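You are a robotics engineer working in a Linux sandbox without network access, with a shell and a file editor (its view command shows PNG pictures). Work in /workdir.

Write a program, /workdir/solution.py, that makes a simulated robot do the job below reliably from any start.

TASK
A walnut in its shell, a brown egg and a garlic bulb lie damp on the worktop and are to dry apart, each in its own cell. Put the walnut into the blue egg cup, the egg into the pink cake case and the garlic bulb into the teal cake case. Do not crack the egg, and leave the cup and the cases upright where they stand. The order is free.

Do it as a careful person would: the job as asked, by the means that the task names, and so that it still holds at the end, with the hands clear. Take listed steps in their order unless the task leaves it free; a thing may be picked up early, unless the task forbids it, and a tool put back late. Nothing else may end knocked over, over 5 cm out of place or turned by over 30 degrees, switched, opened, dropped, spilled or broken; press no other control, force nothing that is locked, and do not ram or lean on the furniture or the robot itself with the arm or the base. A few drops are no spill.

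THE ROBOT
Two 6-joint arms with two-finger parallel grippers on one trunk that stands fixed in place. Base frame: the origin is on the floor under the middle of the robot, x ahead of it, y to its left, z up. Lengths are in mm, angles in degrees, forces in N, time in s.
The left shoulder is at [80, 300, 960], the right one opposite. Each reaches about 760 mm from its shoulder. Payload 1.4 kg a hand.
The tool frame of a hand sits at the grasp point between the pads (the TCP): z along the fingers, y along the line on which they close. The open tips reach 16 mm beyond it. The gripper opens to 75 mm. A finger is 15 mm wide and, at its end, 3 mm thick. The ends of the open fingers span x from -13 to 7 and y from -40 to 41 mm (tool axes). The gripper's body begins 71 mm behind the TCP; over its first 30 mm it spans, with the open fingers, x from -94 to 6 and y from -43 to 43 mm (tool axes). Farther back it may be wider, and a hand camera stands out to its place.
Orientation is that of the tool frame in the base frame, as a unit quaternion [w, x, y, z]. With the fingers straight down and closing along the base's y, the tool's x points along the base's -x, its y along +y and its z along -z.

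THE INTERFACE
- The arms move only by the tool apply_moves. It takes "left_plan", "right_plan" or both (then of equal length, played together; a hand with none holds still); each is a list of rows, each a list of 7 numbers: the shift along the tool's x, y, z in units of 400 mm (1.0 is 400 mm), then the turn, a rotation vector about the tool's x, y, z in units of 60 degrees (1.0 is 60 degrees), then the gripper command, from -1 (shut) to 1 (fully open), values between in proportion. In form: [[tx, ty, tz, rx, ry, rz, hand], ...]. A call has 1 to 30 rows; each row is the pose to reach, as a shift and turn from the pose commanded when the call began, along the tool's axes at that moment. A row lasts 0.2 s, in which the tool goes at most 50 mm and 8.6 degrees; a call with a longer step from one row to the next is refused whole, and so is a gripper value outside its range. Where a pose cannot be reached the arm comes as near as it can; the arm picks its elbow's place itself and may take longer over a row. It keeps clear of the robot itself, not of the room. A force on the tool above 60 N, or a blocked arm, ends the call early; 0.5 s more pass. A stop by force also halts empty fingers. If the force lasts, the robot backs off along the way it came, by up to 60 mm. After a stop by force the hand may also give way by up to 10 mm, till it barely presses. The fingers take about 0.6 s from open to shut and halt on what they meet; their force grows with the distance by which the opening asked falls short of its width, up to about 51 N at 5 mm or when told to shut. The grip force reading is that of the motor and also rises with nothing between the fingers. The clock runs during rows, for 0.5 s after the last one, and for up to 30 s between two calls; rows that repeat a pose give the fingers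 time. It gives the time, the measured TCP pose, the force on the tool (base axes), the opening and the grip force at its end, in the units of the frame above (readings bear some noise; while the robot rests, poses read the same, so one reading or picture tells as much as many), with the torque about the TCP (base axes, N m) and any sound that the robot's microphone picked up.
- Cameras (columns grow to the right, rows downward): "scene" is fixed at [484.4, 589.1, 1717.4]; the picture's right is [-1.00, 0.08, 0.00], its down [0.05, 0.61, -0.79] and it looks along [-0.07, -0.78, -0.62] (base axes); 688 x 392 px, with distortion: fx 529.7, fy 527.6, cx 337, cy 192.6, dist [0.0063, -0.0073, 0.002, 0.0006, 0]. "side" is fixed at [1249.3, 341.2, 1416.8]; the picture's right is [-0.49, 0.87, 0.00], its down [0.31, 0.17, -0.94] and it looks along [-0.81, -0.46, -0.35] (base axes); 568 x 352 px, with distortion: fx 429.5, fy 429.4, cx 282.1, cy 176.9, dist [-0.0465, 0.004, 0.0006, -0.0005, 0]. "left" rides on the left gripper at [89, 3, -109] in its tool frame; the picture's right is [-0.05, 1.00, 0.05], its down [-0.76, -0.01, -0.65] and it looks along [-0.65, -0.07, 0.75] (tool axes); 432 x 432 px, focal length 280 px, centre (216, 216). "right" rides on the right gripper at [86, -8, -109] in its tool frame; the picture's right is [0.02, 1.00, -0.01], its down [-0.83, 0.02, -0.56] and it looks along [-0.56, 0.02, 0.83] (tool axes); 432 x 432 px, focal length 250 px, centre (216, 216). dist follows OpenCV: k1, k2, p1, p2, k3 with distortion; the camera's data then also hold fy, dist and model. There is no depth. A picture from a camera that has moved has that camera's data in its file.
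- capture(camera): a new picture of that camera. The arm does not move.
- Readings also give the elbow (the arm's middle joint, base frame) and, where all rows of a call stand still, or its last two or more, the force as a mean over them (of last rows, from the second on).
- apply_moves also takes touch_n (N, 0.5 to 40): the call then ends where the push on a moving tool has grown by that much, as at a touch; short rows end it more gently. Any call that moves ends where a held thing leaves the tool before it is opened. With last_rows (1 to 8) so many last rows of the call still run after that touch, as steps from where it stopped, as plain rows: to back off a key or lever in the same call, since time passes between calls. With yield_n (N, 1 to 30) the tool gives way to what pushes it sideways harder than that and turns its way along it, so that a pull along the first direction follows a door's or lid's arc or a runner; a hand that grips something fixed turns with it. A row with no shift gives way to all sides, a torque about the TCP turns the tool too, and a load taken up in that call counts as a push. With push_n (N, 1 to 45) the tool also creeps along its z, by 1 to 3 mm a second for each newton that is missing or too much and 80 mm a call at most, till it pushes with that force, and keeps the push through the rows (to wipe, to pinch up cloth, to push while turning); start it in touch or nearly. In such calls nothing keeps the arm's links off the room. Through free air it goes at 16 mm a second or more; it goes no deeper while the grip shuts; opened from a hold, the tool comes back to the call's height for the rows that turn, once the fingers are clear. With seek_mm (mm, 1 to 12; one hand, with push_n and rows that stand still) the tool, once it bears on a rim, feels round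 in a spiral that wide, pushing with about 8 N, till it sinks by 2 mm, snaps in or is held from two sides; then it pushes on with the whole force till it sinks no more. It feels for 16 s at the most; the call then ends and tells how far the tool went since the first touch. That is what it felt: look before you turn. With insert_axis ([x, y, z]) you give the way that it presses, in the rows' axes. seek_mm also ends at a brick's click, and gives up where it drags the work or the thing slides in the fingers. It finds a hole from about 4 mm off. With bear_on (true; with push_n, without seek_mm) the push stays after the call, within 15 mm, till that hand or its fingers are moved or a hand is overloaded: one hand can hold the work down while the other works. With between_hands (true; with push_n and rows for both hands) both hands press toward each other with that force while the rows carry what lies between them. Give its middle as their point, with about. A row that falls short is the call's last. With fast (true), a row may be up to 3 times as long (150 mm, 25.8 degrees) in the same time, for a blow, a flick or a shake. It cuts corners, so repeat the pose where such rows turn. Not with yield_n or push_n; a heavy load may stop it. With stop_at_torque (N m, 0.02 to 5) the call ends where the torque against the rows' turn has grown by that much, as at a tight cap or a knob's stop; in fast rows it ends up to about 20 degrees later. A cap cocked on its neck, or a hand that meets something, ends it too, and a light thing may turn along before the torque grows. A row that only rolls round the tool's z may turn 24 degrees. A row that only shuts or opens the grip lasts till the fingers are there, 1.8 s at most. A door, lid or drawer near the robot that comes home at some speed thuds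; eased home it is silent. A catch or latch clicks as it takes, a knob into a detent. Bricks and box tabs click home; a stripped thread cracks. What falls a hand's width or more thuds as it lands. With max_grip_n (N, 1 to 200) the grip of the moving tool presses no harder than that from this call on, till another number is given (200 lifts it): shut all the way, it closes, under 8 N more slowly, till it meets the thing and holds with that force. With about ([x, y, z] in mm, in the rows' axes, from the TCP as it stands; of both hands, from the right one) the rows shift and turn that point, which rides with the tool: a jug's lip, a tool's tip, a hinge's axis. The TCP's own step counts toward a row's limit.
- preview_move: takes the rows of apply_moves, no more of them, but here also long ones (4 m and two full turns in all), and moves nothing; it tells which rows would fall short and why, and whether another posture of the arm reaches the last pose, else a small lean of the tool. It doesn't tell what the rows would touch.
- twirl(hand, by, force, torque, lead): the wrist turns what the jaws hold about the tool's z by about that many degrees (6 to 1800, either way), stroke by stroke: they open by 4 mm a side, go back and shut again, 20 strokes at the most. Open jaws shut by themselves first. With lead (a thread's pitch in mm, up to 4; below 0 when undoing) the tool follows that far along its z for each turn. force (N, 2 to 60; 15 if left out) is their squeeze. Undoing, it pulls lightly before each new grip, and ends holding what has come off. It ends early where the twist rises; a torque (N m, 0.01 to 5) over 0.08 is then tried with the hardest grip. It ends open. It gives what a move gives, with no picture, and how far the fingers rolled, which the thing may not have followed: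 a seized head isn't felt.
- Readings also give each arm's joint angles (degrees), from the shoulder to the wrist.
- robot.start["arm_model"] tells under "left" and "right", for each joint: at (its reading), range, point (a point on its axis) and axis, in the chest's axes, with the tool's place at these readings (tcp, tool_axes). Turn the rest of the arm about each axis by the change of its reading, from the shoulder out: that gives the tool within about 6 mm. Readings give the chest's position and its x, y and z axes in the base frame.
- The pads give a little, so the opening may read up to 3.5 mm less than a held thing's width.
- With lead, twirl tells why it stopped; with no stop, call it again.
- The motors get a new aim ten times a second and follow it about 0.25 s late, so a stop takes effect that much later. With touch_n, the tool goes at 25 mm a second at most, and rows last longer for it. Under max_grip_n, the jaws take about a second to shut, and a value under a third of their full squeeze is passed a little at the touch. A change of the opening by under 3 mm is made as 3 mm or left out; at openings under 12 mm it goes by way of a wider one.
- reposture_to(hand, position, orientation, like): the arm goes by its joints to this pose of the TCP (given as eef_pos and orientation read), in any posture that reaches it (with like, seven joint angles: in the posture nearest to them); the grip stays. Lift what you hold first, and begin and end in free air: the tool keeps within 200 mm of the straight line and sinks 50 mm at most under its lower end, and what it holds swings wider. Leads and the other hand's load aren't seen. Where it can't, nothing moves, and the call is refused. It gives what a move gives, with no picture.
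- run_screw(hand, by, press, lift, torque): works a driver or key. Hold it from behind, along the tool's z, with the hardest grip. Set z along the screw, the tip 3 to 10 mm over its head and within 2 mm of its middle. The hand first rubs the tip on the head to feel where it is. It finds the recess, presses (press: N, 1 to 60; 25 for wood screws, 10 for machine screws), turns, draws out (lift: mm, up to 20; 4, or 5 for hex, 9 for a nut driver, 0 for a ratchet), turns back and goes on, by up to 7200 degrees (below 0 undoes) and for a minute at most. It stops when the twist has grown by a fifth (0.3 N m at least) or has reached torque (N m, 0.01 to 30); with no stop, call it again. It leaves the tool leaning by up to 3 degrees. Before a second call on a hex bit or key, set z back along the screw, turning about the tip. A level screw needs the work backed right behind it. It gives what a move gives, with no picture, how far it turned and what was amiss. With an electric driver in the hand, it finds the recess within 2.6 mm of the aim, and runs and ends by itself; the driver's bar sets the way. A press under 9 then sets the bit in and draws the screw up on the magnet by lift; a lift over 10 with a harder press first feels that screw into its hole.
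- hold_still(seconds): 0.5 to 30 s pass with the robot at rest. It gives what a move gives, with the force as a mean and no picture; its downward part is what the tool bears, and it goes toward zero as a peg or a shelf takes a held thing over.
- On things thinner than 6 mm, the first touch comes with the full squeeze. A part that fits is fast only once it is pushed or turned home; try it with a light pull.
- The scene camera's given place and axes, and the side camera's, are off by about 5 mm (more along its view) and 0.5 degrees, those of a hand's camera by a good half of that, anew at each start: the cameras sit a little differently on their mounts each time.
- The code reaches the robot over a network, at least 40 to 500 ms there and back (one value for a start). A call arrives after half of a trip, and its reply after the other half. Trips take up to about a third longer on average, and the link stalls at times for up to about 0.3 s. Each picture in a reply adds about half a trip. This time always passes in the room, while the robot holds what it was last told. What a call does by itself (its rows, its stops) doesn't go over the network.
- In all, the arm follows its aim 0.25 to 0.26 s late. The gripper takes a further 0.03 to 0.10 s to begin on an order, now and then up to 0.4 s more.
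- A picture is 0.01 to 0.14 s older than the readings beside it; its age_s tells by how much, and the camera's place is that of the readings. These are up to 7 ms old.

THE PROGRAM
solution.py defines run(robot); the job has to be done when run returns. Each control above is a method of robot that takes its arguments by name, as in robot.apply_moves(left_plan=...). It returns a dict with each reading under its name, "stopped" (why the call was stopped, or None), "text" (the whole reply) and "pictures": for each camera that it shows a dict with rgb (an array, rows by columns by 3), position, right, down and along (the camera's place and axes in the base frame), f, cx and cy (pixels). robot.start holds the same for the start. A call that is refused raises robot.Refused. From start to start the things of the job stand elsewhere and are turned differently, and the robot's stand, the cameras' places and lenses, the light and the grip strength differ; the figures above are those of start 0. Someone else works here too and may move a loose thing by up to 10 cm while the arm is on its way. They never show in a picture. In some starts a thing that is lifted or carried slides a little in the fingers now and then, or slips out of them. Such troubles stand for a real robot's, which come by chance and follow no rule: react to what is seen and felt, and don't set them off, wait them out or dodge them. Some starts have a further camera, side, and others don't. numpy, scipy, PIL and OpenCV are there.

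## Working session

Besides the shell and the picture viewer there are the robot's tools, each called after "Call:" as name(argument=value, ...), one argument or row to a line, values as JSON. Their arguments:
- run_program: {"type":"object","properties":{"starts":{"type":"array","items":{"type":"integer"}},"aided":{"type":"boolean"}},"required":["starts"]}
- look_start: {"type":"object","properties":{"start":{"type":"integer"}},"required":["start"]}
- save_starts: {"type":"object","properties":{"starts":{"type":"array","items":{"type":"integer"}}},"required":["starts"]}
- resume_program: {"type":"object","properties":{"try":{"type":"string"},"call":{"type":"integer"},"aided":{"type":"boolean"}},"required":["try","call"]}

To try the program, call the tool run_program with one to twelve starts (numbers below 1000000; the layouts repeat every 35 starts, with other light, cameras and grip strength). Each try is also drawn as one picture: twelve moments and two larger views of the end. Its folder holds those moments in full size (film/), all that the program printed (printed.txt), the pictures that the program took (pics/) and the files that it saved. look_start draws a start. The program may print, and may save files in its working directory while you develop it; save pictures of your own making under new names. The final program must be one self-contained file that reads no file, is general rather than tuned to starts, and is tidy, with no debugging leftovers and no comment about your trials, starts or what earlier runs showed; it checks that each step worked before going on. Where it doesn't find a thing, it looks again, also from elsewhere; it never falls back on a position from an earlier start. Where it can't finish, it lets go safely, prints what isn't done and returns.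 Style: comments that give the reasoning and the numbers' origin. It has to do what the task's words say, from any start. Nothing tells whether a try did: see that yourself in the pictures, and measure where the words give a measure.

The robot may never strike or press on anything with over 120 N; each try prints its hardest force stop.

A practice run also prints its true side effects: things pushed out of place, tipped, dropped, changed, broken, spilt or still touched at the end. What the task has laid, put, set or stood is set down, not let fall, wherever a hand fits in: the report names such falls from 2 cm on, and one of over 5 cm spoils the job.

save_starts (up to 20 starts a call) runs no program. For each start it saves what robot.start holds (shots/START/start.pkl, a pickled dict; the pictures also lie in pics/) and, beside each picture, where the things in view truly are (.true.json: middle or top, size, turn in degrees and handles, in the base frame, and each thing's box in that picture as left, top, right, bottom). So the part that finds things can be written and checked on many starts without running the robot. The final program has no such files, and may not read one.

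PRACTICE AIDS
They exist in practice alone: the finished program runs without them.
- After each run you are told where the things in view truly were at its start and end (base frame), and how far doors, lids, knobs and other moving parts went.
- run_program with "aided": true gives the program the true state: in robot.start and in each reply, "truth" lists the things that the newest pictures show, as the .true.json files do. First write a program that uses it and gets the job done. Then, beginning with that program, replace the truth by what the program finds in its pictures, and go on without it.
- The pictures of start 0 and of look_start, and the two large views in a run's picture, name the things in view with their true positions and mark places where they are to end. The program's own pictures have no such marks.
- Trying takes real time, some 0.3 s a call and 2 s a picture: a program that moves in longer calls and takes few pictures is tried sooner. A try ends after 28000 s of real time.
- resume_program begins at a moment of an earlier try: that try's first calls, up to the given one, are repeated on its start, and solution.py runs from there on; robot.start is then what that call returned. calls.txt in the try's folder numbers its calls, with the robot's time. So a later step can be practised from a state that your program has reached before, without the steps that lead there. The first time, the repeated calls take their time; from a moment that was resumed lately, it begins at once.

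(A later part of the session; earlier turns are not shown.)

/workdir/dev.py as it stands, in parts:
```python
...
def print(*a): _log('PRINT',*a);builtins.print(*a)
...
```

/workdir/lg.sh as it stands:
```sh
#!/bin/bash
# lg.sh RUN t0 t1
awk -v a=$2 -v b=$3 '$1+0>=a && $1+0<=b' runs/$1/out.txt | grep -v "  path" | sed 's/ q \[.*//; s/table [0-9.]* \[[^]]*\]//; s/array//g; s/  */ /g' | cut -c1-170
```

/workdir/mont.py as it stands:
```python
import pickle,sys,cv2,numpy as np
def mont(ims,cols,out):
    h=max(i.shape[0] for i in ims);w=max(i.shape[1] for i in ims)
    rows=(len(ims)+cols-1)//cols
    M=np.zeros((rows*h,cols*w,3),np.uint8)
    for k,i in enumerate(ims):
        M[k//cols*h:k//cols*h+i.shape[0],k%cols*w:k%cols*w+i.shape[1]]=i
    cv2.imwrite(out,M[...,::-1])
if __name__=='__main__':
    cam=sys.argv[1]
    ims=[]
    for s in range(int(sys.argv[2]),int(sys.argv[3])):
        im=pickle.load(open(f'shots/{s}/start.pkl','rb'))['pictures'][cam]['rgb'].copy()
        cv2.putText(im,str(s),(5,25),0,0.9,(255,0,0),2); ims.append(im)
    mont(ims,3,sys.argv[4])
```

```bash
cd /workdir && cat src/30_vision.py src/35_mount.py src/40_map.py; cat dev.py
```

```text
# ------------------------------------------------------------------ pictures

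class View:
    """One picture with its camera's pose and lens."""

    def __init__(self, camera, picture):
        self.camera = camera
        self.origin = np.array(picture["position"], float)
        rows = [picture["right"], picture["down"], picture["along"]]
        self.axes = Rotation.from_matrix(np.transpose(rows)).as_matrix()
        # The given centre counts from the picture's corner, array indices
        # from the first pixel's middle: half a pixel apart.
        self.lens = np.array([[picture["f"], 0, picture["cx"] - 0.5],
                              [0, picture.get("fy", picture["f"]), picture["cy"] - 0.5], [0, 0, 1]])
        self.distortion = np.array(picture.get("dist", np.zeros(5)), float)
        self.rgb = cv2.GaussianBlur(np.asarray(picture["rgb"], np.float32), (0, 0), 0.8)
        # The added 8 grey levels keep the grain of dark parts from reading as colour.
        red, green, blue = np.moveaxis(np.log(self.rgb + 8), -1, 0)
        colour = np.dstack([red - green, green - blue, (red + green + blue) / 3])
        # The brighter half of a picture of this white kitchen is its white point.
        some = colour.reshape(-1, 3)[::7]
        self.colour = colour - np.median(some[some[:, 2] >= np.median(some[:, 2])], axis=0)
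        self.hidden = np.zeros(self.rgb.shape[:2], np.uint8)

    def project(self, points):
        """Pixels of base-frame points; far outside for those not before the lens."""
        local = (points - self.origin) @ self.axes
        x, y = np.moveaxis(local[..., :2] / np.maximum(local[..., 2:], 1e-3), -1, 0)
        k1, k2, p1, p2, k3 = self.distortion[:5]
        behind = (local[..., 2] < 5) | (x * x + y * y > 6)
        x, y = np.where(behind, 0, x), np.where(behind, 0, y)
        r2 = x * x + y * y
        radial = 1 + r2 * (k1 + r2 * (k2 + r2 * k3))
        bent = np.stack([x * radial + 2 * p1 * x * y + p2 * (r2 + 2 * x * x),
                         y * radial + p1 * (r2 + 2 * y * y) + 2 * p2 * x * y], -1)
        return np.where(behind[..., None], -1e4, bent * np.diag(self.lens)[:2] + self.lens[:2, 2])

    def rays(self, pixels):
        """Unit rays, in the camera's axes, through pixels."""
        flat = cv2.undistortPoints(np.reshape(pixels, (-1, 1, 2)).astype(float), self.lens, self.distortion)
        return unit(np.c_[flat[:, 0], np.ones(len(flat))])

    def shows(self, pixels):
        """Which pixels are in the picture and not behind the own gripper."""
        height, width = self.hidden.shape
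        u, v = np.moveaxis(np.rint(pixels).astype(int), -1, 0)
        inside = (u > 0) & (u < width - 1) & (v > 0) & (v < height - 1)
        return inside & (self.hidden[np.clip(v, 0, height - 1), np.clip(u, 0, width - 1)] == 0)

    def hide(self, points, grow=2):
        """Mark the convex outline of the points as showing nothing behind it."""
        pixels = self.project(np.reshape(points, (-1, 3)))
        pixels = pixels[pixels[:, 0] > -1e3]
        if len(pixels) > 2:
            hull = cv2.convexHull(np.rint(pixels).astype(np.int32))
            cv2.fillConvexPoly(self.hidden, hull, 1)
            cv2.polylines(self.hidden, [hull], True, 1, 2 * grow)

    def rim(self, name, middles, count, oval=(0.0, 0.0)):
        """Offsets from the thing's middle to a rough outline that faces the camera."""
        sight = unit(middles - self.origin)
        across = unit(np.cross(sight, UP))
        angles = np.linspace(0, 2 * np.pi, count, endpoint=False)[:, None]
        spokes = across[..., None, :] * np.cos(angles) + np.cross(sight, across)[..., None, :] * np.sin(angles)
        return spokes * extent(name, spokes, oval)[..., None]


def sample(image, pixels):
    at = [pixels[..., 1], pixels[..., 0]]
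    return np.stack([ndimage.map_coordinates(image[..., k], at, order=1, mode="nearest") for k in range(3)], -1)


def chroma(colour):
    return np.hypot(colour[..., 0], colour[..., 1])


def hue_error(colour, hue):
    return np.abs((np.degrees(np.arctan2(colour[..., 1], colour[..., 0])) - hue + 180) % 360 - 180)


def warmth(colour):
    """Yellowness; garlic has 0.05 to 0.15 more of it than the worktop beside it."""
    return 0.5 * colour[..., 0] + colour[..., 1]


def pale(colour):
    """Neither coloured nor as dark as the gripper: worktop, wall or garlic."""
    return (chroma(colour) < 0.3) & (colour[..., 2] > -1.15)


def has_colour(name, colour):
    if name == "garlic":
        return pale(colour)
    hue, tolerance, least = COLOURS[name]
    darkest = -2.4 if name in CIRCLES else -1.8
    return (hue_error(colour, hue) < tolerance) & (chroma(colour) > least) & (colour[..., 2] > darkest)


def match(view, name, middles):
    """Score, up to about 1, for the thing being at each of the places.

    Along 12 spokes its colour has to show inside the outline and end outside
    it, so size tells the egg from the walnut and both from woodwork.
    """
    middles = np.atleast_2d(middles)
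    rings = np.array([0.3, 0.68, 1.4])[:, None, None, None]
    pixels = view.project(middles[:, None] + rings * view.rim(name, middles, 12))
    colour, shown = sample(view.colour, pixels), view.shows(pixels)

    def mean(values, where):
        return (values * where).sum((0, 2)) / np.maximum(where.sum((0, 2)), 1)

    inner = np.stack([mean(colour[:2, ..., k], shown[:2]) for k in range(3)], -1)
    if name == "garlic":
        around = shown[2:] & pale(colour[2:])
        step = np.clip((warmth(colour[:2]) - warmth(colour[2:])) / 0.05, -1, 4)
        step = np.where(pale(colour[:2]), np.tanh(1.3 * step), -1)
        score = mean(step, around & shown[:2]) * np.minimum(1, (around & shown[:2]).sum((0, 2)) / 14)
        outer = np.stack([mean(colour[2:, ..., k], around) for k in range(3)], -1)
        score -= np.clip((hue_error(inner - outer, 62) - 20) / 40, 0, 1)
    else:
        own = has_colour(name, colour)
        score = mean(own[:2], shown[:2]) - mean(own[2:], shown[2:])
        score -= 0.15 * np.minimum(hue_error(inner, COLOURS[name][0]) / COLOURS[name][1], 2) ** 2
        score -= 0.15 * mean(~pale(colour[2:]), shown[2:])
    return score * np.clip(shown[:2].mean((0, 2)) * 2, 0, 1) * (0.9 + 0.1 * shown[:2].mean((0, 2)))


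def search(view, name, middles, handicap=0.0):
    """The middle of the best scoring cluster among these places, and its score."""
    pixels = view.project(middles)
    colour = sample(view.colour, pixels)
    likely = view.shows(pixels) & has_colour(name, colour)
    if not likely.any():
        return None, 0.0
    scores = match(view, name, middles[likely]) - np.broadcast_to(handicap, len(middles))[likely]
    middles, top = middles[likely], np.argmax(scores)
    near = (scores > scores[top] - 0.06) & (length(middles - middles[top]) < 20)
    return middles[near].mean(0), scores[top]


def search_across(view, name, middle, reach):
    """Search across the line of sight, up to reach mm from where the thing is expected."""
    sight = unit(middle - view.origin)
    across = unit(np.cross(sight, UP))
    return search(view, name, middle + disc(reach, 2.0) @ [across, np.cross(sight, across), sight])


def match_filled(view, thing, feet):
    """Score, up to 1, for the thing lying in its cell, and that upright at each of the feet.

    The thing's colour has to fill the middle of the cell's mouth, and the
    cell's colour has to run round the near half of the rim.
    """
    radius, top = CIRCLES[JOBS[thing]][-1]
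    near = unit((view.origin - feet.mean(0)) * [1, 1, 0])
    rim = turn(np.linspace(-80, 80, 9)[:, None] * UP) @ near * (radius - 3) + (top - 4) * UP
    shares = []
    for name, points in (thing, disc(7, 3.0) + top * UP), (JOBS[thing], rim):
        pixels = view.project(feet[:, None] + points)
        shown = view.shows(pixels)
        right = shown & has_colour(name, sample(view.colour, pixels))
        shares.append(right.sum(1) / np.maximum(shown.sum(1), 0.6 * len(points)))
    return np.minimum(*shares)


def outline(view, name, middle, oval):
    """Normals (camera axes) of the planes through the lens that graze the thing.

    The edge is sought on 72 spokes. Only the stretches against a plain
    background count, so a partly covered thing is still measured rightly.
    """
    centre = view.project(middle)
    spokes = view.project(middle + view.rim(name, middle, 72, oval)) - centre
    if length(spokes).max() > 150 or length(spokes).min() < 3:
        return np.empty((0, 3))
    way = unit(spokes)[:, None]
    shares = np.linspace(0.45 if name in CIRCLES else 0.65, 1.4, 100)
    pixels = centre + shares[:, None] * spokes[:, None]
    gap = 2.0 if length(spokes).mean() < 15 else 3.0
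    inner, outer = sample(view.colour, pixels - gap * way), sample(view.colour, pixels + gap * way)
    slope = np.linalg.norm(sample(view.rgb, pixels + 0.7 * way) - sample(view.rgb, pixels - 0.7 * way), axis=-1)
    before, after = sample(view.colour, pixels - 1.2 * way), sample(view.colour, pixels + 1.2 * way)
    if name == "garlic":
        fall = warmth(before - after)
        strength = pale(inner) * np.where(pale(outer), 500 * fall + 0.2 * slope * (fall > 0), slope)
        strength = ndimage.gaussian_filter1d(strength, 0.8, axis=0, mode="wrap")
    else:
        ends = ~has_colour(name, outer) | (chroma(outer) < 0.6 * chroma(inner))
        strength = slope + 200 * (chroma(before) - chroma(after))
        strength *= ndimage.uniform_filter1d(1.0 * (has_colour(name, inner) & ends), 3, axis=1)
    spoke, found = np.arange(72), strength.argmax(1)
    usual = ndimage.median_filter(found, 5, mode="wrap")
    found = np.where(np.abs(shares[found] - shares[usual]) > 0.06, usual, found)
    edge = pixels[spoke, found]
    good = (strength.max(1) > 6) & pale(outer[spoke, found])
    good &= view.shows(edge + gap * way[:, 0]) & view.shows(edge)
    rays = view.rays(edge)
    sight = view.rays(centre)[0]
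    flat = rays / (rays @ sight)[:, None] - sight
    first = unit(flat[0])
    angles = np.linspace(0, 2 * np.pi, 24, endpoint=False)[:, None]
    directions = first * np.cos(angles) + np.cross(sight, first) * np.sin(angles)
    reach = np.where(good, directions @ flat.T, -np.inf)
    # An outermost point at the end of a visible stretch is no true tangent.
    true = (good & np.roll(good, 1) & np.roll(good, -1))[reach.argmax(1)]
    true &= good[(directions @ unit(flat).T).argmax(1)] & (reach.max(1) >= (directions @ flat.T).max(1) - 0.003)
    return unit(directions[true] - reach.max(1)[true, None] * sight)


# Edges of a finger as the hand camera sees them: lines (x, distance from the
# pad, z) along the outer ridge, across the tip and along the pad's far side.
FINGER_EDGES = np.array([((8, 19.0, -46), (7, 9.2, -21)), ((7, 6.0, -12), (6, 3.5, 8)),
                         ((4.5, 2.2, 15.5), (4.5, 0.8, 15.5)), ((-8, 0, 12), (-36, 0, -28))])


def mount_error(view, place, axes, opening):
    """Where the hand camera truly sits (shift in tool axes), from the fingers' edges.

    None if too few edges stand out against the background.
    """
    rows, shifts = [], []
    for side in (-1, 1):
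        lines = (FINGER_EDGES + [0, opening / 2, 0]) * [1, side, 1] @ axes.T + place
        points = np.concatenate([np.linspace(*line, 5) for line in lines])
        pixels = view.project(points)
        along = np.repeat(unit(view.project(lines[:, 1]) - view.project(lines[:, 0])), 5, axis=0)
        outward = side * along[:, ::-1] * [-1, 1]

        def brightening(at, span):
            return (sample(view.rgb, at + span * outward) - sample(view.rgb, at - span * outward)).mean(-1)

        # A mount error of 10 mm moves a finger by some 18 pixels.
        grid = np.mgrid[-18:19, -18:19].reshape(2, -1).T
        whole = grid[np.tanh(brightening(pixels + grid[:, None], 1.5) / 80).sum(1).argmax()]
        steps = np.arange(-4, 4.01, 0.2)
        profile = brightening(pixels + whole + steps[:, None, None] * outward, 0.7)
        peak = np.maximum(profile - 0.6 * profile.max(0), 0) + 1e-9
        clear = profile.max(0) > 15
        motion = np.stack([view.project(points - axis) - pixels for axis in axes.T], -1)
        rows.append(np.einsum("ni,nij->nj", outward, motion)[clear])
        shifts.append((outward @ whole + steps @ peak / peak.sum(0))[clear])
        if clear.sum() < 16:
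            return None
    rows, shifts = np.concatenate(rows), np.concatenate(shifts)
    weights = np.ones(len(shifts))
    for _ in range(8):
        error = np.linalg.solve(rows.T * weights @ rows + np.eye(3) / 25, rows.T * weights @ shifts)
        weights = 1 / (1 + (rows @ error - shifts) ** 2)
    return error if weights.mean() > 0.6 else None


# ------------------------------------------------------------------- the map

# Spreads of what is unknown. A fixed camera or an arm's foot is off by 5 mm,
# the former also by 0.5 degrees. The 2 to 6 degrees by which a hand is off are
# put down to its joints, mostly the wrist's: a part that stays, a part that
# drifts over 40 degrees of that joint's turn, and some play.
SHIFT_SPREAD = 5.0
FIXED_SPREAD = np.array([3.0, 3.0, 3.0, 0.7, 0.7, 0.7])
JOINT_SPREAD = np.array([0.6, 0.4, 0.4, 2.2, 1.4, 2.4])
JOINT_DRIFT = np.array([0.3, 0.2, 0.35, 0.25, 1.4, 0.25])
JOINT_PLAY = np.array([0.13, 0.07, 0.04, 0.06, 0.1, 0.06])
DRIFT_SPAN = 40.0
# The search for the worktop begins 50 mm under the shoulders.
TABLE_GUESS, TABLE_SPREAD, SCALE_SPREAD = 910.0, 15.0, 0.025
BLUR_SPREAD = 0.0015  # radians, half a pixel: blur shifts all edges of a camera alike
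# A thing counts as moved where that lowers the fit's sum of squares this much.
MOVE_EVIDENCE = 40.0


class Map:
    """The things' places and the cameras' errors, fitted together to all outlines.

    A shot is a camera pose as read: six joint angles for a hand camera, place
    and rotation vector for a fixed one. A stay is a thing from one move of it
    to the next, so pictures from before a move still tell the cameras' errors.
    """

    def __init__(self):
        self.mounts = {}
        self.cameras, self.shots = [], np.empty((0, 6))
        self.kinds, self.stays, self.outlines = [], {}, {}
        self.fit = {"table": np.zeros((1, 1)), "scale": np.zeros((len(NAMES), 1)),
                    "camera": np.zeros((len(CAMERAS), 4)), "stay": np.empty((0, 4)),
                    "error": np.empty((0, 6))}
        self.held, self.placed, self.refuted = None, set(), []

    @property
    def table(self):
        return TABLE_GUESS + self.fit["table"][0, 0]

    def scale(self, name):
        return 1 + self.fit["scale"][NAMES.index(name), 0]

    def foot(self, name):
        return np.append(self.fit["stay"][self.stays[name], :2], self.table)

    def middle(self, name):
        return self.foot(name) + self.scale(name) * half_height(name) * UP

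    def oval(self, name):
        oval = self.fit["stay"][self.stays[name], 2:] if name in self.stays else np.zeros(2)
        return oval / max(1.0, length(oval))

    def width(self, name, directions):
        return 2 * self.scale(name) * extent(name, directions, self.oval(name))

    def sought(self):
        """The things that should stand on the worktop."""
        return [name for name in NAMES if name != self.held and name not in self.placed]

    def filled(self, cell):
        return any(JOBS[thing] == cell for thing in self.placed)

    def astray(self, places):
        """How far places lie beyond the known free worktop: 30 mm round where things have stood."""
        ways = turn(np.arange(0, 360, 15)[:, None] * UP)[:, :2, 0].T
        bounds = (self.fit["stay"][:, :2] @ ways).max(0, initial=-1e4) + 30
        return np.maximum((places[:, :2] @ ways - bounds).max(1), 0)

    def begin_stay(self, name, place):
        self.stays[name] = len(self.kinds)
        self.kinds.append(NAMES.index(name))
        self.fit["stay"] = np.vstack([self.fit["stay"], [*place[:2], 0, 0]])

    def shift(self, camera):
        return self.fit["camera"][CAMERAS.index(camera), 1:]

    def tool_poses(self, hand, joints):
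        """Where the tool truly is at rows of joint readings."""
        places, axes = forward(hand, joints + self.error(hand, joints))
        return places + self.shift(hand), axes

    def camera_poses(self, camera, shots):
        if camera not in HANDS:
            return shots[:, :3], turn(shots[:, 3:])
        places, axes = forward(camera, shots)
        return places + axes @ self.mounts[camera][0], axes @ self.mounts[camera][1]

    def likeness(self, camera, shots):
        """Covariances, 6 x given x stored, of these shots' errors with the stored ones'."""
        same = np.array([other == camera for other in self.cameras])
        if camera not in HANDS:
            return FIXED_SPREAD[:, None, None] ** 2 * np.tile(same, (len(shots), 1))
        near = np.exp(-0.5 * ((shots.T[:, :, None] - self.shots.T[:, None]) / DRIFT_SPAN) ** 2)
        return (JOINT_SPREAD[:, None, None] ** 2 + JOINT_DRIFT[:, None, None] ** 2 * near) * same

    def error_stiffness(self):
        rows = [self.likeness(camera, shot[None]) for camera, shot in zip(self.cameras, self.shots)]
        return np.linalg.inv(np.concatenate(rows, axis=1) + JOINT_PLAY[:, None, None] ** 2 * np.eye(len(rows)))

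    def error(self, camera, shots):
        """True minus read, as expected from the shots so far, with the play as it was at the last."""
        if camera not in self.cameras:
            return np.zeros_like(shots)
        pull = np.einsum("jmn,nj->jm", self.error_stiffness(), self.fit["error"])
        steady = np.einsum("jkm,jm->kj", self.likeness(camera, np.atleast_2d(shots)), pull)
        return steady.reshape(shots.shape) + JOINT_PLAY ** 2 * pull[:, self.last_shot(camera)]

    def last_shot(self, camera):
        return max(k for k, other in enumerate(self.cameras) if other == camera)

    def misfit(self, fit, owners, normals):
        """By how many standard deviations each grazing plane misses its thing."""
        origins, axes = np.zeros((len(self.shots), 3)), np.zeros((len(self.shots), 3, 3))
        for camera in set(self.cameras):
            own = np.array(self.cameras) == camera
            origins[own], axes[own] = self.camera_poses(camera, (self.shots + fit["error"])[own])
        kind, shot = owners["scale"], owners["error"]
        (table,), (scale,), (blur, *shift), (x, y, *oval), _ = (fit[key][owners[key]].T for key in fit)
        normals = np.einsum("nij,nj->ni", axes[shot], normals)
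        feet = np.c_[x, y, TABLE_GUESS + table] - origins[shot] - np.transpose(shift)
        reach = np.choose(kind, [extent(n, normals, oval) + half_height(n) * normals[:, 2] for n in NAMES])
        # An edge is good to about a pixel; the garlic is lumpy besides.
        spread = np.hypot(np.where(kind == NAMES.index("garlic"), 1.8, 0.5), 0.003 * length(feet))
        return ((normals * feet).sum(1) + (1 + scale) * reach + blur * length(feet)) / spread

    def solve(self):
        """Gauss-Newton with an ever narrower Cauchy loss; gives the remaining cost."""
        shot, stay = np.repeat(list(self.outlines), [len(n) for n in self.outlines.values()], axis=0).T
        owners = {"table": 0 * shot, "scale": np.array(self.kinds)[stay], "stay": stay, "error": shot,
                  "camera": np.array([CAMERAS.index(camera) for camera in self.cameras])[shot]}
        data = owners, np.concatenate(list(self.outlines.values()))
        errors = np.einsum("jmn,jk->mjnk", self.error_stiffness(), np.eye(6)).reshape(self.shots.size, -1)
        prior = linalg.block_diag(TABLE_SPREAD ** -2, np.eye(len(NAMES)) / SCALE_SPREAD ** 2,
                                  np.diag(np.tile([BLUR_SPREAD, *[SHIFT_SPREAD] * 3], len(CAMERAS)) ** -2),
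                                  np.diag([0, 0, 2.0, 2.0] * len(self.kinds)), errors)
        values = np.concatenate([part.ravel() for part in self.fit.values()])
        for width in (30.0, 8.0, 3.0, 1.0, 1.0, 1.0):
            misses, blocks = self.misfit(self.fit, *data), []
            for key, part in self.fit.items():
                block = np.zeros((len(misses), *part.shape))
                for column, nudge in enumerate(1e-4 * np.eye(part.shape[1])):
                    nudged = self.misfit({**self.fit, key: part + nudge}, *data)
                    block[np.arange(len(misses)), owners[key], column] = (nudged - misses) / 1e-4
                blocks.append(block.reshape(len(misses), -1))
            slopes = np.hstack(blocks)
            weighted = slopes.T / (1 + (misses / width) ** 2)
            values -= np.linalg.solve(weighted @ slopes + prior + 1e-4 * np.eye(len(values)),
                                      weighted @ misses + prior @ values)
            parts = np.split(values.copy(), np.cumsum([part.size for part in self.fit.values()]))
            self.fit = {key: new.reshape(old.shape) for (key, old), new in zip(self.fit.items(), parts)}
        return np.log1p(self.misfit(self.fit, *data) ** 2).sum() + values @ prior @ values

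    def find(self, view, name):
        """Where the picture shows the thing on the worktop, or None."""
        if name in self.stays:
            centre = self.middle(name)
            if view.shows(view.project(centre + 0.5 * view.rim(name, centre, 8))).sum() < 5:
                return None
            radius = 130  # as far as it may be moved, and the map's error
        else:
            # The things lie together, within the arms' reach.
            feet = [self.foot(other) for other in self.stays] or [[400.0, 0.0, self.table]]
            centre, radius = np.mean(feet, axis=0) + half_height(name) * UP, 520 if self.stays else 1000
        spots = centre + disc(radius, 5.0)
        taken = [self.middle(other) for other in self.stays if other != name]
        for place in taken + [place for other, place in self.refuted if other == name]:
            spots = spots[length((spots - place)[:, :2]) > 36]
        middle, score = search(view, name, spots, 0.15 * (length(spots - centre) / radius) ** 2)
        return search_across(view, name, middle, 8)[0] if score > 0.6 else None

    def shows_placed(self, view, thing):
        """Whether the picture shows the thing in its cell, within 20 mm of where that stood."""
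        cell = JOBS[thing]
        return cell in self.stays and match_filled(view, thing, self.foot(cell) + disc(20, 2.0)).max() > 0.75

    def take_in(self, view, shot, names):
        """Seek these things in the picture and refit; gives the names of those seen."""
        error = self.error(view.camera, shot)
        (origin,), (view.axes,) = self.camera_poses(view.camera, (shot + error)[None])
        view.origin = origin + self.shift(view.camera)
        known = sorted(self.stays, key=lambda name: length(self.middle(name) - view.origin))
        seen, robot_mask = {}, view.hidden.copy()
        for name in known + [name for name in names if name not in self.stays]:
            middle = self.find(view, name) if name in names and not self.filled(name) else None
            if middle is not None:
                normals = outline(view, name, middle, self.oval(name))
                if len(normals) >= 9:
                    seen[name] = middle, normals
                    if name not in self.stays:
                        self.begin_stay(name, middle)
            if name in self.stays:
                middle = self.middle(name) if middle is None else middle
                view.hide(middle + view.rim(name, middle, 16, self.oval(name)), 1)
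        view.hidden = robot_mask
        if not seen:
            return set()
        if view.camera in HANDS or view.camera not in self.cameras:
            self.cameras.append(view.camera)
            self.shots = np.vstack([self.shots, shot])
            self.fit["error"] = np.vstack([self.fit["error"], error])

        def suppose(moved):
            trial = copy.deepcopy(self)
            for name, (middle, normals) in seen.items():
                if name in moved:
                    trial.begin_stay(name, middle)
                trial.outlines[self.last_shot(view.camera), trial.stays[name]] = normals
            return trial.solve() + MOVE_EVIDENCE * len(moved), moved, trial

        best = suppose([])
        surprise = {name: length(seen[name][0] - self.middle(name)) for name in seen}
        for name in sorted(seen, key=surprise.get, reverse=True):
            if surprise[name] > 4:
                best = min(best, suppose(best[1] + [name]), key=lambda guess: guess[0])
        self.__dict__.update(best[2].__dict__)
        return set(seen)




# ---- dev instrumentation
import builtins,pickle,time,traceback,sys
np.set_printoptions(precision=1,suppress=True,linewidth=220)
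_f=open('out.txt','w');_S={'t':0,'n':0,'truth':None,'log':[]}
_ORD=['walnut','blue cup','egg','pink case','garlic','teal case']
def _log(*a): builtins.print(f"{_S['t']:.0f}",*a,file=_f,flush=True)
def print(*a): _log('PRINT',*a);builtins.print(*a)
def _wrap(cls,name,after):
    f=getattr(cls,name)
    def g(self,*a,**k):
        t=time.process_time();r=f(self,*a,**k);after(self,r,a,time.process_time()-t);return r
    setattr(cls,name,g)
def _pl(kind):
    def after(s,r,a,t):
        w=a[2]+LET_GO if kind=='rest' else r.width
        p=r.pose(s.world);P=(p[0][None],p[1][None])
        _log('PLAN',kind,r.name,s.hand,'r',round(length((s.world.foot(r.name)+r.shift-PIVOT[s.hand])[:2])),r.choice,'slope',round(slope(r.axes)),'w',round(w,1),'strain',s.strain(*P),'gaps',np.ravel(s.gaps(*P,w,ignore=r.name if kind=='grasp' else None)),'q',s.readings(*P)[0][0],f'{t:.1f}s')
    return after
for _k in('look','grasp','release','rest'): _wrap(Planner,_k,_pl(_k))
def _pa(s,r,a,t):
    if a[3]:
        P,A=s.world.tool_poses(s.hand,r);_log('  carry',np.rint((P+A@a[3].offset)[::2,2]-s.world.table-half_height(a[3].name)).astype(int),f'{t:.1f}s')
_wrap(Planner,'path',_pa)
_wrap(Arm,'travel',lambda s,r,a,t:_log('  travel err',s.pose()[0]-a[0][0],_tr()) if s.load else 0)
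_wrap(Arm,'settle',lambda s,r,a,t:_log('  settle err',s.pose()[0]-a[0][0],'Fz',_S['r'][s.hand+'_ft_force'][2],_tr()))
_wrap(Arm,'set_fingers',lambda s,r,a,t:_log('  fingers',a,s.width,_S['r'][s.hand+'_gripper_force'],'tcp',s.pose()[0]-s.world.table*UP,_tr()))
def _tr():
    o=[]
    for t in (_S['truth'] or [])[:6]:
        k=(t['name'],t.get('centre'))
        if k not in _S['t0'] and k[0] in('walnut','egg cup','egg','garlic','silicone cake case'):
            _S['t0'].append(k);o.append(f"{k[0][-4:]}@{k[1][0]:.0f},{k[1][1]:.0f},{k[1][2]-_S['z']:.0f}/{t.get('tilt')}")
    return ' '.join(o)
_o=outline
def outline(view,name,middle,oval):
    N=_o(view,name,middle,oval);c=unit((middle-view.origin)@view.axes)
    for n in N:
        t=unit(c-n*(n@c));w=np.cross(n,t)*.008
        view.__dict__.setdefault('marks',[]).append(view.project(view.origin+100*np.array([t-w,t+w])@view.axes.T))
    return N
def _took(m,seen,a,t):
    v=a[0];im=np.clip(v.rgb,0,255).astype(np.uint8).copy();_S['n']+=1
    cs,_=cv2.findContours(v.hidden,cv2.RETR_LIST,cv2.CHAIN_APPROX_SIMPLE);cv2.drawContours(im,cs,-1,(0,160,255),1)
    for k in getattr(v,'marks',[]): cv2.line(im,*[tuple(np.rint(x*16).astype(int)) for x in k],(255,0,0),1,cv2.LINE_AA,4)
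    cv2.putText(im,f"{_S['n']} t{_S['t']:.0f}",(4,22),0,.7,(255,0,0),2);cv2.imwrite(f"v{_S['n']:03d}.jpg",im[...,::-1])
    new=[NAMES[i] for i in m.kinds[_S.get('k',0):]];_S['k']=len(m.kinds)
    _log('VIEW',_S['n'],v.camera,''.join(n[0] if n in seen else '.' for n in _ORD),'table',round(m.table,1),m.fit['error'][-1] if len(m.shots) else '',{n:m.foot(n)[:2] for n in new if n in m.stays} or '',_tr())
_wrap(Map,'take_in',_took)
def _sp(m,r,a,t):
    if JOBS[a[1]] in m.stays:
        s=match_filled(a[0],a[1],m.foot(JOBS[a[1]])+disc(20,2.)).max()
        if s>.3 or a[1] in m.placed: _log('  FILLED',a[0].camera,a[1],a[1] in m.placed,round(s,2))
_wrap(Map,'shows_placed',_sp)
_lg=Arm.let_go
def _let(s):
    T=_S['truth'];L=s.load;c=JOBS[L.name]
    if T and L.name in s.world.placed:
        p,A=s.pose();f=s.world.foot(c);near=lambda k,x:min((np.array(t['centre']) for t in T if t['name'] in k),key=lambda v:length(v-x),default=x*0)
        o=s.plan.outward(c);B=np.array([o,np.cross(UP,o),UP]);d=near((L.name,),p)-near(('egg cup','silicone cake case'),f)*[1,1,0]-_S['z']*UP
        _log('REL',L.name,'true',B@d,'est-true',B@(p+A@L.offset-f-d),'first-true',B@(p+A@L.first-f-d))
    _lg(s)
Arm.let_go=_let
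_li=Load.__init__
def _li2(s,*a): _li(s,*a);s.first=s.offset.copy()
Load.__init__=_li2
_wrap(Arm,'find_load',lambda s,r,a,t:_log('  load',s.load.offset,s.width))
class _R:
    def __init__(s,r): s.r=r;s.start=r.start;s.Refused=r.Refused;_S['z']=r.start['truth'][0]['foot_top_z'][0] if 'truth' in r.start else 0;_S['t0']=[(t['name'],t.get('centre')) for t in r.start.get('truth',[])]
    def __getattr__(s,k):
        def f(**kw):
            r=getattr(s.r,k)(**kw)
            if 'time' in r: _S['t']=r['time'];_S['r']=r
            _S['truth']=r.get('truth');_S['log'].append((k,kw,{a:b for a,b in r.items() if a!='truth'}))
            for l in r['text'].split('\n'):
                if any(w in l for w in('reach','sound','hear','stop','thud')): _log('  !!',l[:200])
            return r
        return f
_run=run
def run(robot):
    try: _run(_R(robot))
    except Exception: print(traceback.format_exc()[-300:])
    _log('END');pickle.dump((robot.start,_S['log']),open('log.pkl','wb'))
```

```bash
cd /workdir && ls runs/019_start86 | head -30; cat runs/019_start86/printed.txt | cut -c1-200; grep -n "PRINT\|FILLED\|REL\|PLAN" runs/019_start86/out.txt | cut -c1-200 | head -120
```

```text
calls.txt
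film
film.png
log.pkl
out.txt
pics
printed.txt
solution.py
v001.jpg
v002.jpg
v003.jpg
v004.jpg
v005.jpg
v006.jpg
v007.jpg
v008.jpg
v009.jpg
v010.jpg
v011.jpg
v012.jpg
v013.jpg
v014.jpg
v015.jpg
v016.jpg
v017.jpg
v018.jpg
v019.jpg
v020.jpg
v021.jpg
v022.jpg
Setback: the fingers shut to 0 mm on the walnut, not to 30.
Setback: the right arm stopped: stopped in row 1 (right hand): the held thing left the tool; the commanded pose is now the measured one.
Setback: the egg is not seen in the pink case.
Setback: there is no room for the hand at the walnut.
Setback: the pink case was not where it was expected.
Setback: the fingers shut to 0 mm on the walnut, not to 29.
Setback: the pink case was not where it was expected.
Setback: the walnut is beyond the right arm's reach.
Setback: the pink case was not where it was expected.
Setback: the hand did not get down to the walnut.
Setback: the pink case was not where it was expected.
Setback: there is no room for the hand at the walnut.
Setback: the pink case was not where it was expected.
Not done: the walnut is not in the blue cup.
Not done: the egg is not in the pink case.
5:7 PLAN look pink case right r 518 [  0.   28.   -5.5  15.    0.  123.3] slope 3 w 75.0 strain [0.] gaps [110.8  87.9] q [20.5 31.4 55.2 65.3  0.3 -4.9] 0.0s
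7:10 PLAN look egg right r 683 [  1.1  38.3 -93.1  11.9   0.  122.4] slope 38 w 75.0 strain [-0.] gaps [77.6 68.2] q [ 20.9  46.9  41.5  53.9   3.7 -89.8] 0.0s
9:14 PLAN grasp egg right r 683 [ 3.2 55.6 -4.4 -0.9  0.   6.   9.9] slope 4 w 50.7 strain [0.] gaps [ 4.1 16.7] q [15.1 60.6 41.2 22.6 -1.8 -6.5] 0.1s
11:19 PLAN grasp egg right r 683 [ 4.4 55.6 -1.4 -0.9  0.   5.9 10.8] slope 1 w 50.6 strain [0.] gaps [ 3.4 16.3] q [14.7 60.9 40.2 23.5 -2.6 -4.8] 0.1s
22:36 PLAN rest pink case right r 570 [ -9.6  31.1  10.2 -86.8 -75.1   0. ] slope 5 w 57.2 strain [0.] gaps [ 3.8 45.5] q [10.3 52.5 43.3 52.9  6.2 18.6] 0.0s
29:46 PLAN look blue cup right r 749 [   1.1   45.2 -109.4   15.     0.   122.7] slope 42 w 75.0 strain [0.] gaps [66.1 84.6] q [  31.    52.1   41.2   41.1    4.5 -106.2] 0.0s
31:51 PLAN look walnut right r 779 [   1.2   48.3 -114.2   14.9    0.   127.6] slope 43 w 75.0 strain [0.] gaps [54.4 57.9] q [  24.7   55.2   41.    35.2    4.6 -111.4] 0.0s
33:53 PLAN grasp walnut right r 779 [ 23.6  75.4 -61.4  11.    0.   15.    9. ] slope 58 w 29.6 strain [0.] gaps [ 0.1 19.7] q [ 17.1  79.5  24.1   2.2 -22.8 -68.2] 0.1s
35:56 PLAN grasp walnut right r 779 [ 22.5  75.7 -61.3  11.    0.   14.2   8.5] slope 58 w 29.6 strain [0.] gaps [-0.  18.9] q [ 17.5  79.7  23.9   1.7 -21.5 -67.4] 0.1s
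47:76 PRINT Setback: the fingers shut to 0 mm on the walnut, not to 30.
52:85 PLAN look teal case right r 726 [   1.1   42.6 -103.4    8.6    0.   123.5] slope 41 w 75.0 strain [0.] gaps [64.1 47.5] q [   5.2   50.8   41.5   44.9    4.5 -100.3] 0.1s
54:91 PLAN look garlic right r 527 [  0.1  28.1 -33.5  15.    0.  121.5] slope 15 w 75.0 strain [0.] gaps [105.9  82.6] q [  3.1  32.9  51.5  67.5   3.6 -29.8] 0.1s
56:95 PLAN grasp garlic right r 527 [-0.2 31.9  0.6 -1.   0.   6.  11. ] slope 0 w 43.0 strain [-0.] gaps [ 7.8 65.1] q [-1.4 37.4 69.9 40.6  2.   0.7] 0.1s
58:97 PLAN grasp garlic right r 527 [-0.  32.2  0.4 -1.   0.   6.  11. ] slope 0 w 43.2 strain [-0.] gaps [ 7.8 64.3] q [-1.3 36.9 70.8 39.8  2.   0.4] 0.1s
69:113 PLAN release teal case right r 726 [  5.   66.6 -12.8  42.9   1.5] slope 12 w 44.8 strain [0.] gaps [3.2 2.6] q [  0.2  67.6  30.8  14.3  -2.4 -14.7] 0.2s
74:115 PLAN release teal case right r 727 [  4.1  66.3 -11.3  40.9   1.1] slope 10 w 42.9 strain [0.] gaps [2.5 2.5] q [  0.3  68.2  29.6  15.1  -1.5 -12.9] 0.1s
79:119 PLAN release teal case right r 727 [  3.5  66.6 -12.1  42.3   0.8] slope 11 w 42.9 strain [0.] gaps [2.5 2.5] q [  0.5  69.   28.1  15.5  -0.8 -13.3] 0.1s
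82:126 REL garlic true [-0.  4. 38.] est-true [-2.2 -1.2  3.3] first-true [-2.4 -0.3  8.3]
87:132   FILLED right garlic True 1.0
88:132 PLAN look pink case right r 509 [  0.6  28.  -26.3  14.7   0.  123.4] slope 12 w 75.0 strain [0.] gaps [103.8  84.8] q [ 24.2  26.8  62.1  62.6   3.5 -23.7] 0.1s
90:136 PLAN look egg right r 569 [ -0.5  28.1 -55.9   6.4   0.  117.9] slope 23 w 75.0 strain [0.] gaps [93.7 71.5] q [ 16.   39.7  43.9  67.7   4.5 -50.9] 0.1s
92:138 PLAN grasp egg right r 569 [-35.6  31.4  20.8  -1.    0.    6.1  11. ] slope 11 w 46.3 strain [0.] gaps [ 3.  40.3] q [12.7 53.5 41.3 58.8 20.3 54.1] 0.1s
94:143 PLAN grasp egg right r 569 [-33.7  31.3  20.5  -0.8   0.    6.   11. ] slope 11 w 44.5 strain [-0.] gaps [ 3. 40.] q [12.6 53.4 41.7 58.  19.2 51.7] 0.1s
105:163 PLAN release pink case right r 509 [-0.5 33.7  0.1 44.7  0.4] slope 0 w 49.4 strain [0.] gaps [31.2  2.5] q [20.6 31.5 75.  39.3  2.1  0.1] 0.2s
110:166 PLAN release pink case right r 509 [-0.2 31.2  0.  43.5  0.1] slope 0 w 49.4 strain [0.] gaps [31.2  2.5] q [20.7 33.5 70.8 43.9  1.9 -0.2] 0.1s
115:169 PLAN release pink case right r 509 [ 0.8 33.7 -0.  43.1  0. ] slope 0 w 49.4 strain [0.] gaps [31.1  2.5] q [20.5 31.  75.6 39.   1.4 -1.2] 0.1s
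119:173 PRINT Setback: the right arm stopped: stopped in row 1 (right hand): the held thing left the tool; the commanded pose is now the measured one.
124:179   FILLED right egg True 0.67
125:179 PLAN look pink case right r 509 [  0.1  28.1  -2.7  15.    0.  123.8] slope 1 w 75.0 strain [0.] gaps [112.3  69.3] q [21.  28.6 58.5 64.3  2.  -2.9] 0.1s
127:180   FILLED right egg True 0.67
128:180 PLAN look pink case right r 509 [ 26.8  28.  -20.2  15.    0.  125.3] slope 9 w 75.0 strain [0.] gaps [107.6  69.6] q [ 17.7  29.1  57.3  68.3 -11.5 -47.4] 0.1s
130:183   FILLED right egg True 0.67
131:183 PRINT Setback: the egg is not seen in the pink case.
133:186   FILLED scene garlic True 0.67
135:186   FILLED side garlic True 0.78
136:186 PLAN look blue cup right r 745 [   0.6   45.4 -108.7    9.     0.   122.8] slope 42 w 75.0 strain [0.] gaps [67.3 84.5] q [  31.    52.    41.5   40.5    5.2 -105.5] 0.1s
138:192 PLAN look walnut right r 774 [   1.1   48.4 -111.6    7.8    0.   129.6] slope 44 w 75.0 strain [0.] gaps [57.5 30.5] q [  24.2   54.7   41.1   35.2    4.8 -109.4] 0.1s
140:195 PRINT Setback: there is no room for the hand at the walnut.
142:200   FILLED scene garlic True 0.67
144:200   FILLED side garlic True 0.78
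145:200 PLAN look pink case right r 509 [ -0.2  28.  -18.7  15.    0.  122.7] slope 9 w 75.0 strain [0.] gaps [105.8  84.9] q [ 23.   28.1  59.7  63.6   3.4 -16.5] 0.1s
148:204   FILLED scene garlic True 0.67
150:204   FILLED side garlic True 0.78
151:204 PLAN look pink case right r 509 [ 22.8  28.1 -12.1  15.    0.  124.8] slope 6 w 75.0 strain [0.] gaps [109.9  87.7] q [ 17.4  29.9  56.1  67.8  -9.6 -35.4] 0.1s
154:208   FILLED scene garlic True 0.67
156:208   FILLED side garlic True 0.78
157:208 PLAN look pink case right r 509 [-22.9  28.1  19.9  15.    0.  124.9] slope 9 w 75.0 strain [0.] gaps [107.3  86.8] q [22.6 28.3 58.7 66.7 13.4 42.2] 0.1s
160:213   FILLED scene garlic True 0.67
162:213   FILLED side garlic True 0.78
163:213 PRINT Setback: the pink case was not where it was expected.
165:217   FILLED scene garlic True 0.67
167:217   FILLED side garlic True 0.78
168:217 PLAN look blue cup right r 745 [   1.3   44.7 -108.1   15.     0.   127.3] slope 42 w 75.0 strain [0.] gaps [70.5 30.9] q [  31.1   51.6   40.7   42.3    5.1 -105.3] 0.1s
170:223 PLAN look walnut right r 775 [   1.6   48.3 -114.     3.7    0.   128.1] slope 43 w 75.0 strain [0.] gaps [58.1 30. ] q [  23.5   55.    40.7   35.3    3.9 -112.6] 0.1s
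172:225 PLAN grasp walnut right r 775 [ 17.4  74.6 -59.6  10.3   0.   12.6   4.2] slope 56 w 29.4 strain [0.2] gaps [-0.4 13.8] q [ 18.7  79.4  23.5   2.3 -15.  -64.7] 0.2s
174:229 PLAN grasp walnut right r 775 [ 17.8  74.6 -59.7  11.    0.   12.8   4.2] slope 56 w 29.4 strain [0.1] gaps [-0.  13.3] q [ 18.6  79.5  23.6   2.4 -15.4 -64.9] 0.1s
184:250 PRINT Setback: the fingers shut to 0 mm on the walnut, not to 29.
188:259   FILLED scene garlic True 0.67
190:259   FILLED side garlic True 0.78
191:259 PLAN look pink case right r 510 [  0.1  28.   -8.8  15.    0.  120.3] slope 4 w 75.0 strain [-0.] gaps [107.1  83.8] q [20.7 29.5 58.  64.1  2.6 -8. ] 0.1s
194:263   FILLED scene garlic True 0.67
196:263   FILLED side garlic True 0.78
197:263 PLAN look pink case right r 514 [ 22.6  28.  -13.8  14.9   0.  122.5] slope 6 w 75.0 strain [0.] gaps [107.2  85.2] q [ 17.1  31.1  54.9  67.9  -9.4 -36.7] 0.1s
200:267   FILLED scene garlic True 0.67
202:267   FILLED side garlic True 0.78
203:267 PLAN look pink case right r 513 [-22.5  28.1  15.4  14.9   0.  125.1] slope 7 w 75.0 strain [-0.] gaps [108.9  87.5] q [22.1 30.4 55.5 68.  13.2 37.7] 0.1s
206:272   FILLED scene garlic True 0.67
208:272   FILLED side garlic True 0.78
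209:272 PRINT Setback: the pink case was not where it was expected.
211:276   FILLED scene garlic True 0.67
213:276   FILLED side garlic True 0.78
214:276 PLAN look blue cup right r 746 [   1.4   45.  -109.6    5.1    0.   125.8] slope 42 w 75.0 strain [0.] gaps [71.1 31.4] q [  29.9   51.8   40.8   41.8    4.2 -107.7] 0.1s
216:282 PLAN look walnut right r 790 [   2.2   49.9 -112.1    2.6    0.   137.7] slope 45 w 75.0 strain [-0.] gaps [61.2 30.4] q [  22.6   55.8   39.4   34.3    3.  -111.5] 0.1s
218:285 PRINT Setback: the walnut is beyond the right arm's reach.
220:291   FILLED scene garlic True 0.67
222:291   FILLED side garlic True 0.78
223:291 PLAN look pink case right r 514 [  0.3  28.  -20.4  15.    0.  125.1] slope 9 w 75.0 strain [0.] gaps [107.4  87.1] q [ 22.6  29.1  57.8  64.7   3.1 -18.5] 0.1s
226:294   FILLED scene garlic True 0.67
228:294   FILLED side garlic True 0.78
229:294 PLAN look pink case right r 514 [ 22.2  28.  -16.7  15.    0.  126.5] slope 8 w 75.0 strain [-0.] gaps [109.9  88.8] q [ 17.5  30.2  55.4  68.1  -9.1 -38.8] 0.1s
232:298   FILLED scene garlic True 0.67
234:298   FILLED side garlic True 0.78
235:298 PLAN look pink case right r 514 [-21.8  28.1  14.   14.8   0.  123.7] slope 7 w 75.0 strain [0.] gaps [108.2  86.4] q [22.4 30.7 55.1 67.8 12.9 35.7] 0.1s
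238:302   FILLED scene garlic True 0.67
240:302   FILLED side garlic True 0.78
241:302 PRINT Setback: the pink case was not where it was expected.
243:307   FILLED scene garlic True 0.67
245:307   FILLED side garlic True 0.78
246:307 PLAN look blue cup right r 746 [   1.    45.1 -108.9   10.3    0.   126. ] slope 42 w 75.0 strain [0.] gaps [69.7 30.1] q [  30.8   51.4   41.8   41.2    4.9 -106.1] 0.1s
248:314 PLAN look walnut right r 790 [ -1.4  50.6 115.    6.9   0.  126.8] slope 44 w 75.0 strain [0.] gaps [51.9 49.9] q [ 14.7  56.7  40.7  31.5  -0.1 113. ] 0.1s
250:323 PLAN grasp walnut right r 790 [ 16.5  76.1 -62.4  10.5   0.   16.4   6.9] slope 59 w 29.7 strain [7.] gaps [ 0.1 13.8] q [ 18.7  80.4  23.7  -0.2 -14.  -66.8] 0.2s
252:330 PLAN grasp walnut right r 790 [ 15.1  76.3 -62.7  10.9   0.   16.8   7. ] slope 60 w 29.5 strain [6.1] gaps [ 0. 12.] q [ 19.3  80.5  23.7  -0.6 -12.4 -66.5] 0.1s
263:350 PRINT Setback: the hand did not get down to the walnut.
266:358   FILLED scene garlic True 0.67
268:358   FILLED side garlic True 0.78
269:358 PLAN look pink case right r 512 [ -0.   28.   -8.3  15.    0.  121.3] slope 4 w 75.0 strain [0.] gaps [108.2  84.8] q [20.9 29.6 57.5 64.5  2.5 -7.4] 0.1s
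272:362   FILLED scene garlic True 0.67
274:362   FILLED side garlic True 0.78
275:362 PLAN look pink case right r 512 [ 22.2  28.1 -15.8  15.    0.  125.2] slope 7 w 75.0 strain [0.] gaps [109.   87.7] q [ 17.3  29.9  56.2  67.7  -9.2 -38. ] 0.1s
278:366   FILLED scene garlic True 0.67
280:366   FILLED side garlic True 0.78
281:366 PLAN look pink case right r 512 [-23.1  28.   13.6  14.6   0.  122.1] slope 6 w 75.0 strain [0.] gaps [106.9  84.9] q [22.6 30.8 55.3 67.9 13.5 36.6] 0.1s
284:371   FILLED scene garlic True 0.67
286:371   FILLED side garlic True 0.78
287:371 PRINT Setback: the pink case was not where it was expected.
289:375   FILLED scene garlic True 0.67
291:375   FILLED side garlic True 0.78
292:375 PLAN look blue cup right r 746 [ -1.3  44.8 108.1  15.    0.  127. ] slope 42 w 75.0 strain [0.] gaps [70.  30.3] q [ 20.1  51.4  41.4  41.9  -0.9 105. ] 0.1s
294:381 PLAN look walnut right r 790 [ -1.7  50.3 115.    9.8   0.  128.8] slope 44 w 75.0 strain [0.] gaps [52.7 50.7] q [ 14.8  56.2  41.3  31.6  -0.3 113.2] 0.1s
296:383 PRINT Setback: there is no room for the hand at the walnut.
298:388   FILLED scene garlic True 0.67
300:388   FILLED side garlic True 0.78
301:388 PLAN look pink case right r 512 [  0.   28.   -9.3  15.    0.  125.4] slope 4 w 75.0 strain [0.] gaps [111.5  88.7] q [20.9 29.3 57.2 65.1  2.3 -8.5] 0.1s
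304:392   FILLED scene garlic True 0.67
306:392   FILLED side garlic True 0.78
307:392 PLAN look pink case right r 512 [ 22.   28.  -17.1  15.    0.  122.9] slope 8 w 75.0 strain [0.] gaps [106.6  85.3] q [ 17.4  29.7  57.   67.   -9.2 -39. ] 0.1s
310:396   FILLED scene garlic True 0.67
312:396   FILLED side garlic True 0.78
313:396 PLAN look pink case right r 512 [-22.3  28.   16.1  15.    0.  125.9] slope 7 w 75.0 strain [-0.] gaps [109.6  88.3] q [22.  29.9 56.  68.  12.8 38.1] 0.1s
316:401   FILLED scene garlic True 0.67
```

```bash
cd /workdir && ./lg.sh 019_start86 140 215; cat vs.py
```

```text
143 VIEW 29 right ..e... 
143 PLAN grasp egg right r 569 [-33.7 31.3 20.5 -0.8 0. 6. 11. ] slope 11 w 44.5 strain [-0.] gaps [ 3. 40.]
145 settle err [-2.8 1.7 4.3] Fz -1.9 
150 settle err [-1.2 -1.4 -4.7] Fz -4.3 
150 VIEW 30 right ..e... 
154 settle err [-0.6 -0.1 -0.1] Fz 1.8 
154 VIEW 31 right ..e... 
157 settle err [ 1.2 -0.7 1.6] Fz -1.9 
160 fingers (0,) 42.4 15.6 tcp [ 620.2 -196.2 24.7] egg@625,-201,19/25
163 settle err [-3.3 -1. -0. ] Fz 1.8 egg@617,-202,29/25
163 load [ 1.6 -0. 3.4] 42.4
163 VIEW 32 right ...... 
163 PLAN release pink case right r 509 [-0.5 33.7 0.1 44.7 0.4] slope 0 w 49.4 strain [0.] gaps [31.2 2.5]
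163 carry [11 11 13 11 11 11 11 16 33 36 44 44 37] 0.1s
166 travel err [-13.7 -76.9 -16.9] egg@530,-208,36/27
166 load [ 0.2 -0. 5.7] 42.4
166 VIEW 33 right ...p.. 
166 PLAN release pink case right r 509 [-0.2 31.2 0. 43.5 0.1] slope 0 w 49.4 strain [0.] gaps [31.2 2.5]
166 carry [17 23 31 34 37 42 43 45 43 43 44 41 35] 0.1s
169 travel err [-3.2 -4.3 2.4] egg@538,-133,57/31
169 load [ 0.4 -0. 6. ] 42.4
169 VIEW 34 right ...p.. 
169 PLAN release pink case right r 509 [ 0.8 33.7 -0. 43.1 0. ] slope 0 w 49.4 strain [0.] gaps [31.1 2.5]
171 settle err [-1.6 -1.9 1.5] Fz -1.7 egg@540,-131,50/31
173 !! heard: crash
173 !! stopped in row 1 (right hand): the held thing left the tool; the commanded pose is now the measured one
173 PRINT Setback: the right arm stopped: stopped in row 1 (right hand): the held thing left the tool; the commanded pose is now the measured one.
174 fingers (0,) 9.7 0.1 tcp [ 537.7 -125.4 43.5] egg@13586,-364571,-60892/29 case@546,-129,15/0
175 fingers (21.7,) 22.1 0.1 tcp [ 537.7 -125.6 43.7] 
179 settle err [-0.2 -0.6 -1.9] Fz 0.8 
179 VIEW 35 right ...... 
179 FILLED right egg True 0.67
179 PLAN look pink case right r 509 [ 0.1 28.1 -2.7 15. 0. 123.8] slope 1 w 75.0 strain [0.] gaps [112.3 69.3]
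180 VIEW 36 right ...... 
180 FILLED right egg True 0.67
180 PLAN look pink case right r 509 [ 26.8 28. -20.2 15. 0. 125.3] slope 9 w 75.0 strain [0.] gaps [107.6 69.6]
183 VIEW 37 right ...... 
183 FILLED right egg True 0.67
183 PRINT Setback: the egg is not seen in the pink case.
186 VIEW 38 scene wb.... 
186 FILLED scene garlic True 0.67
186 VIEW 39 side wb.p.. 
186 FILLED side garlic True 0.78
186 PLAN look blue cup right r 745 [ 0.6 45.4 -108.7 9. 0. 122.8] slope 42 w 75.0 strain [0.] gaps [67.3 84.5]
192 VIEW 40 right wbe... {'egg': ([625.9, -34.2])} 
192 PLAN look walnut right r 774 [ 1.1 48.4 -111.6 7.8 0. 129.6] slope 44 w 75.0 strain [0.] gaps [57.5 30.5]
195 VIEW 41 right wb.... 
195 PRINT Setback: there is no room for the hand at the walnut.
200 VIEW 42 scene wb.... 
200 FILLED scene garlic True 0.67
200 VIEW 43 side wb.p.. 
200 FILLED side garlic True 0.78
200 PLAN look pink case right r 509 [ -0.2 28. -18.7 15. 0. 122.7] slope 9 w 75.0 strain [0.] gaps [105.8 84.9]
204 VIEW 44 right ...... 
204 VIEW 45 scene w..... 
204 FILLED scene garlic True 0.67
204 VIEW 46 side wb.p.. 
204 FILLED side garlic True 0.78
204 PLAN look pink case right r 509 [ 22.8 28.1 -12.1 15. 0. 124.8] slope 6 w 75.0 strain [0.] gaps [109.9 87.7]
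208 VIEW 47 right ...... 
208 VIEW 48 scene w..... 
208 FILLED scene garlic True 0.67
208 VIEW 49 side wb.p.. 
208 FILLED side garlic True 0.78
208 PLAN look pink case right r 509 [-22.9 28.1 19.9 15. 0. 124.9] slope 9 w 75.0 strain [0.] gaps [107.3 86.8]
213 VIEW 50 right ...... 
213 VIEW 51 scene w..... 
213 FILLED scene garlic True 0.67
213 VIEW 52 side wb.p.. 
213 FILLED side garlic True 0.78
213 PRINT Setback: the pink case was not where it was expected.
import sys,glob,cv2
from mont import mont
d=sys.argv[1];ids=[]
for a in sys.argv[2:]:
    a=list(map(int,a.split('-')));ids+=list(range(a[0],a[-1]+1))
ims=[cv2.imread(f'runs/{d}/v{i:03d}.jpg') for i in ids];ims=[i[...,::-1] for i in ims if i is not None]
w=432 if len(ims)<=8 else 320
ims=[cv2.resize(i,(w,int(i.shape[0]*w/i.shape[1])),interpolation=cv2.INTER_AREA) for i in ims]
mont(ims,min(len(ims),4 if len(ims)<=8 else 5),'v/a.png')
```

```bash
cd /workdir && python vs.py 019_start86 33-37 40 44 47; python - <<'E'
import pickle,numpy as np
np.set_printoptions(precision=1,suppress=True,linewidth=200)
s,L=pickle.load(open('runs/019_start86/log.pkl','rb'))
for k,kw,r in L:
    if 168<r.get('time',0)<176:
        print(k,r['time'],r.get('right_eef_pos'),r.get('right_ft_force'),r.get('right_gripper_width'),r.get('right_gripper_force'),np.array(kw.get('right_plan',[[0]*7]))[-1]*[400,400,400,60,60,60,1])
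E
```

```text
apply_moves 168.8 [533.2, -130.5, 965.1] [-3.7, -1.8, -0.6] 42.4 15.3 [ -7.6  77.2  -6.2  -9.6   1.3 -24.9  -1. ]
apply_moves 170.6 [535.0, -128.6, 958.7] [-3.5, -2.0, -1.7] 42.4 15.8 [ 0.1  1.8  6.2 -0.1 -0.  -0.1 -1. ]
apply_moves 171.7 [539.8, -125.6, 945.6] [10.6, 3.5, 1.5] 42.4 15.5 [ 1.5  1.   5.8 -0.5 -2.3 -0.8 -1. ]
apply_moves 172.8 [539.2, -126.9, 945.5] [-7.1, -3.2, -1.8] 24.8 0.1 [ 0.1 -0.1 -4.  -0.   0.1 -0.  -1. ]
apply_moves 173.8 [539.0, -126.4, 945.5] [-5.9, -2.6, -1.3] 9.7 0.1 [ 0.  0.  0.  0.  0.  0. -1.]
apply_moves 175.0 [539.0, -126.6, 945.7] [-0.5, -2.1, -0.2] 22.1 0.1 [ 0.   0.   0.   0.   0.   0.  -0.4]
```

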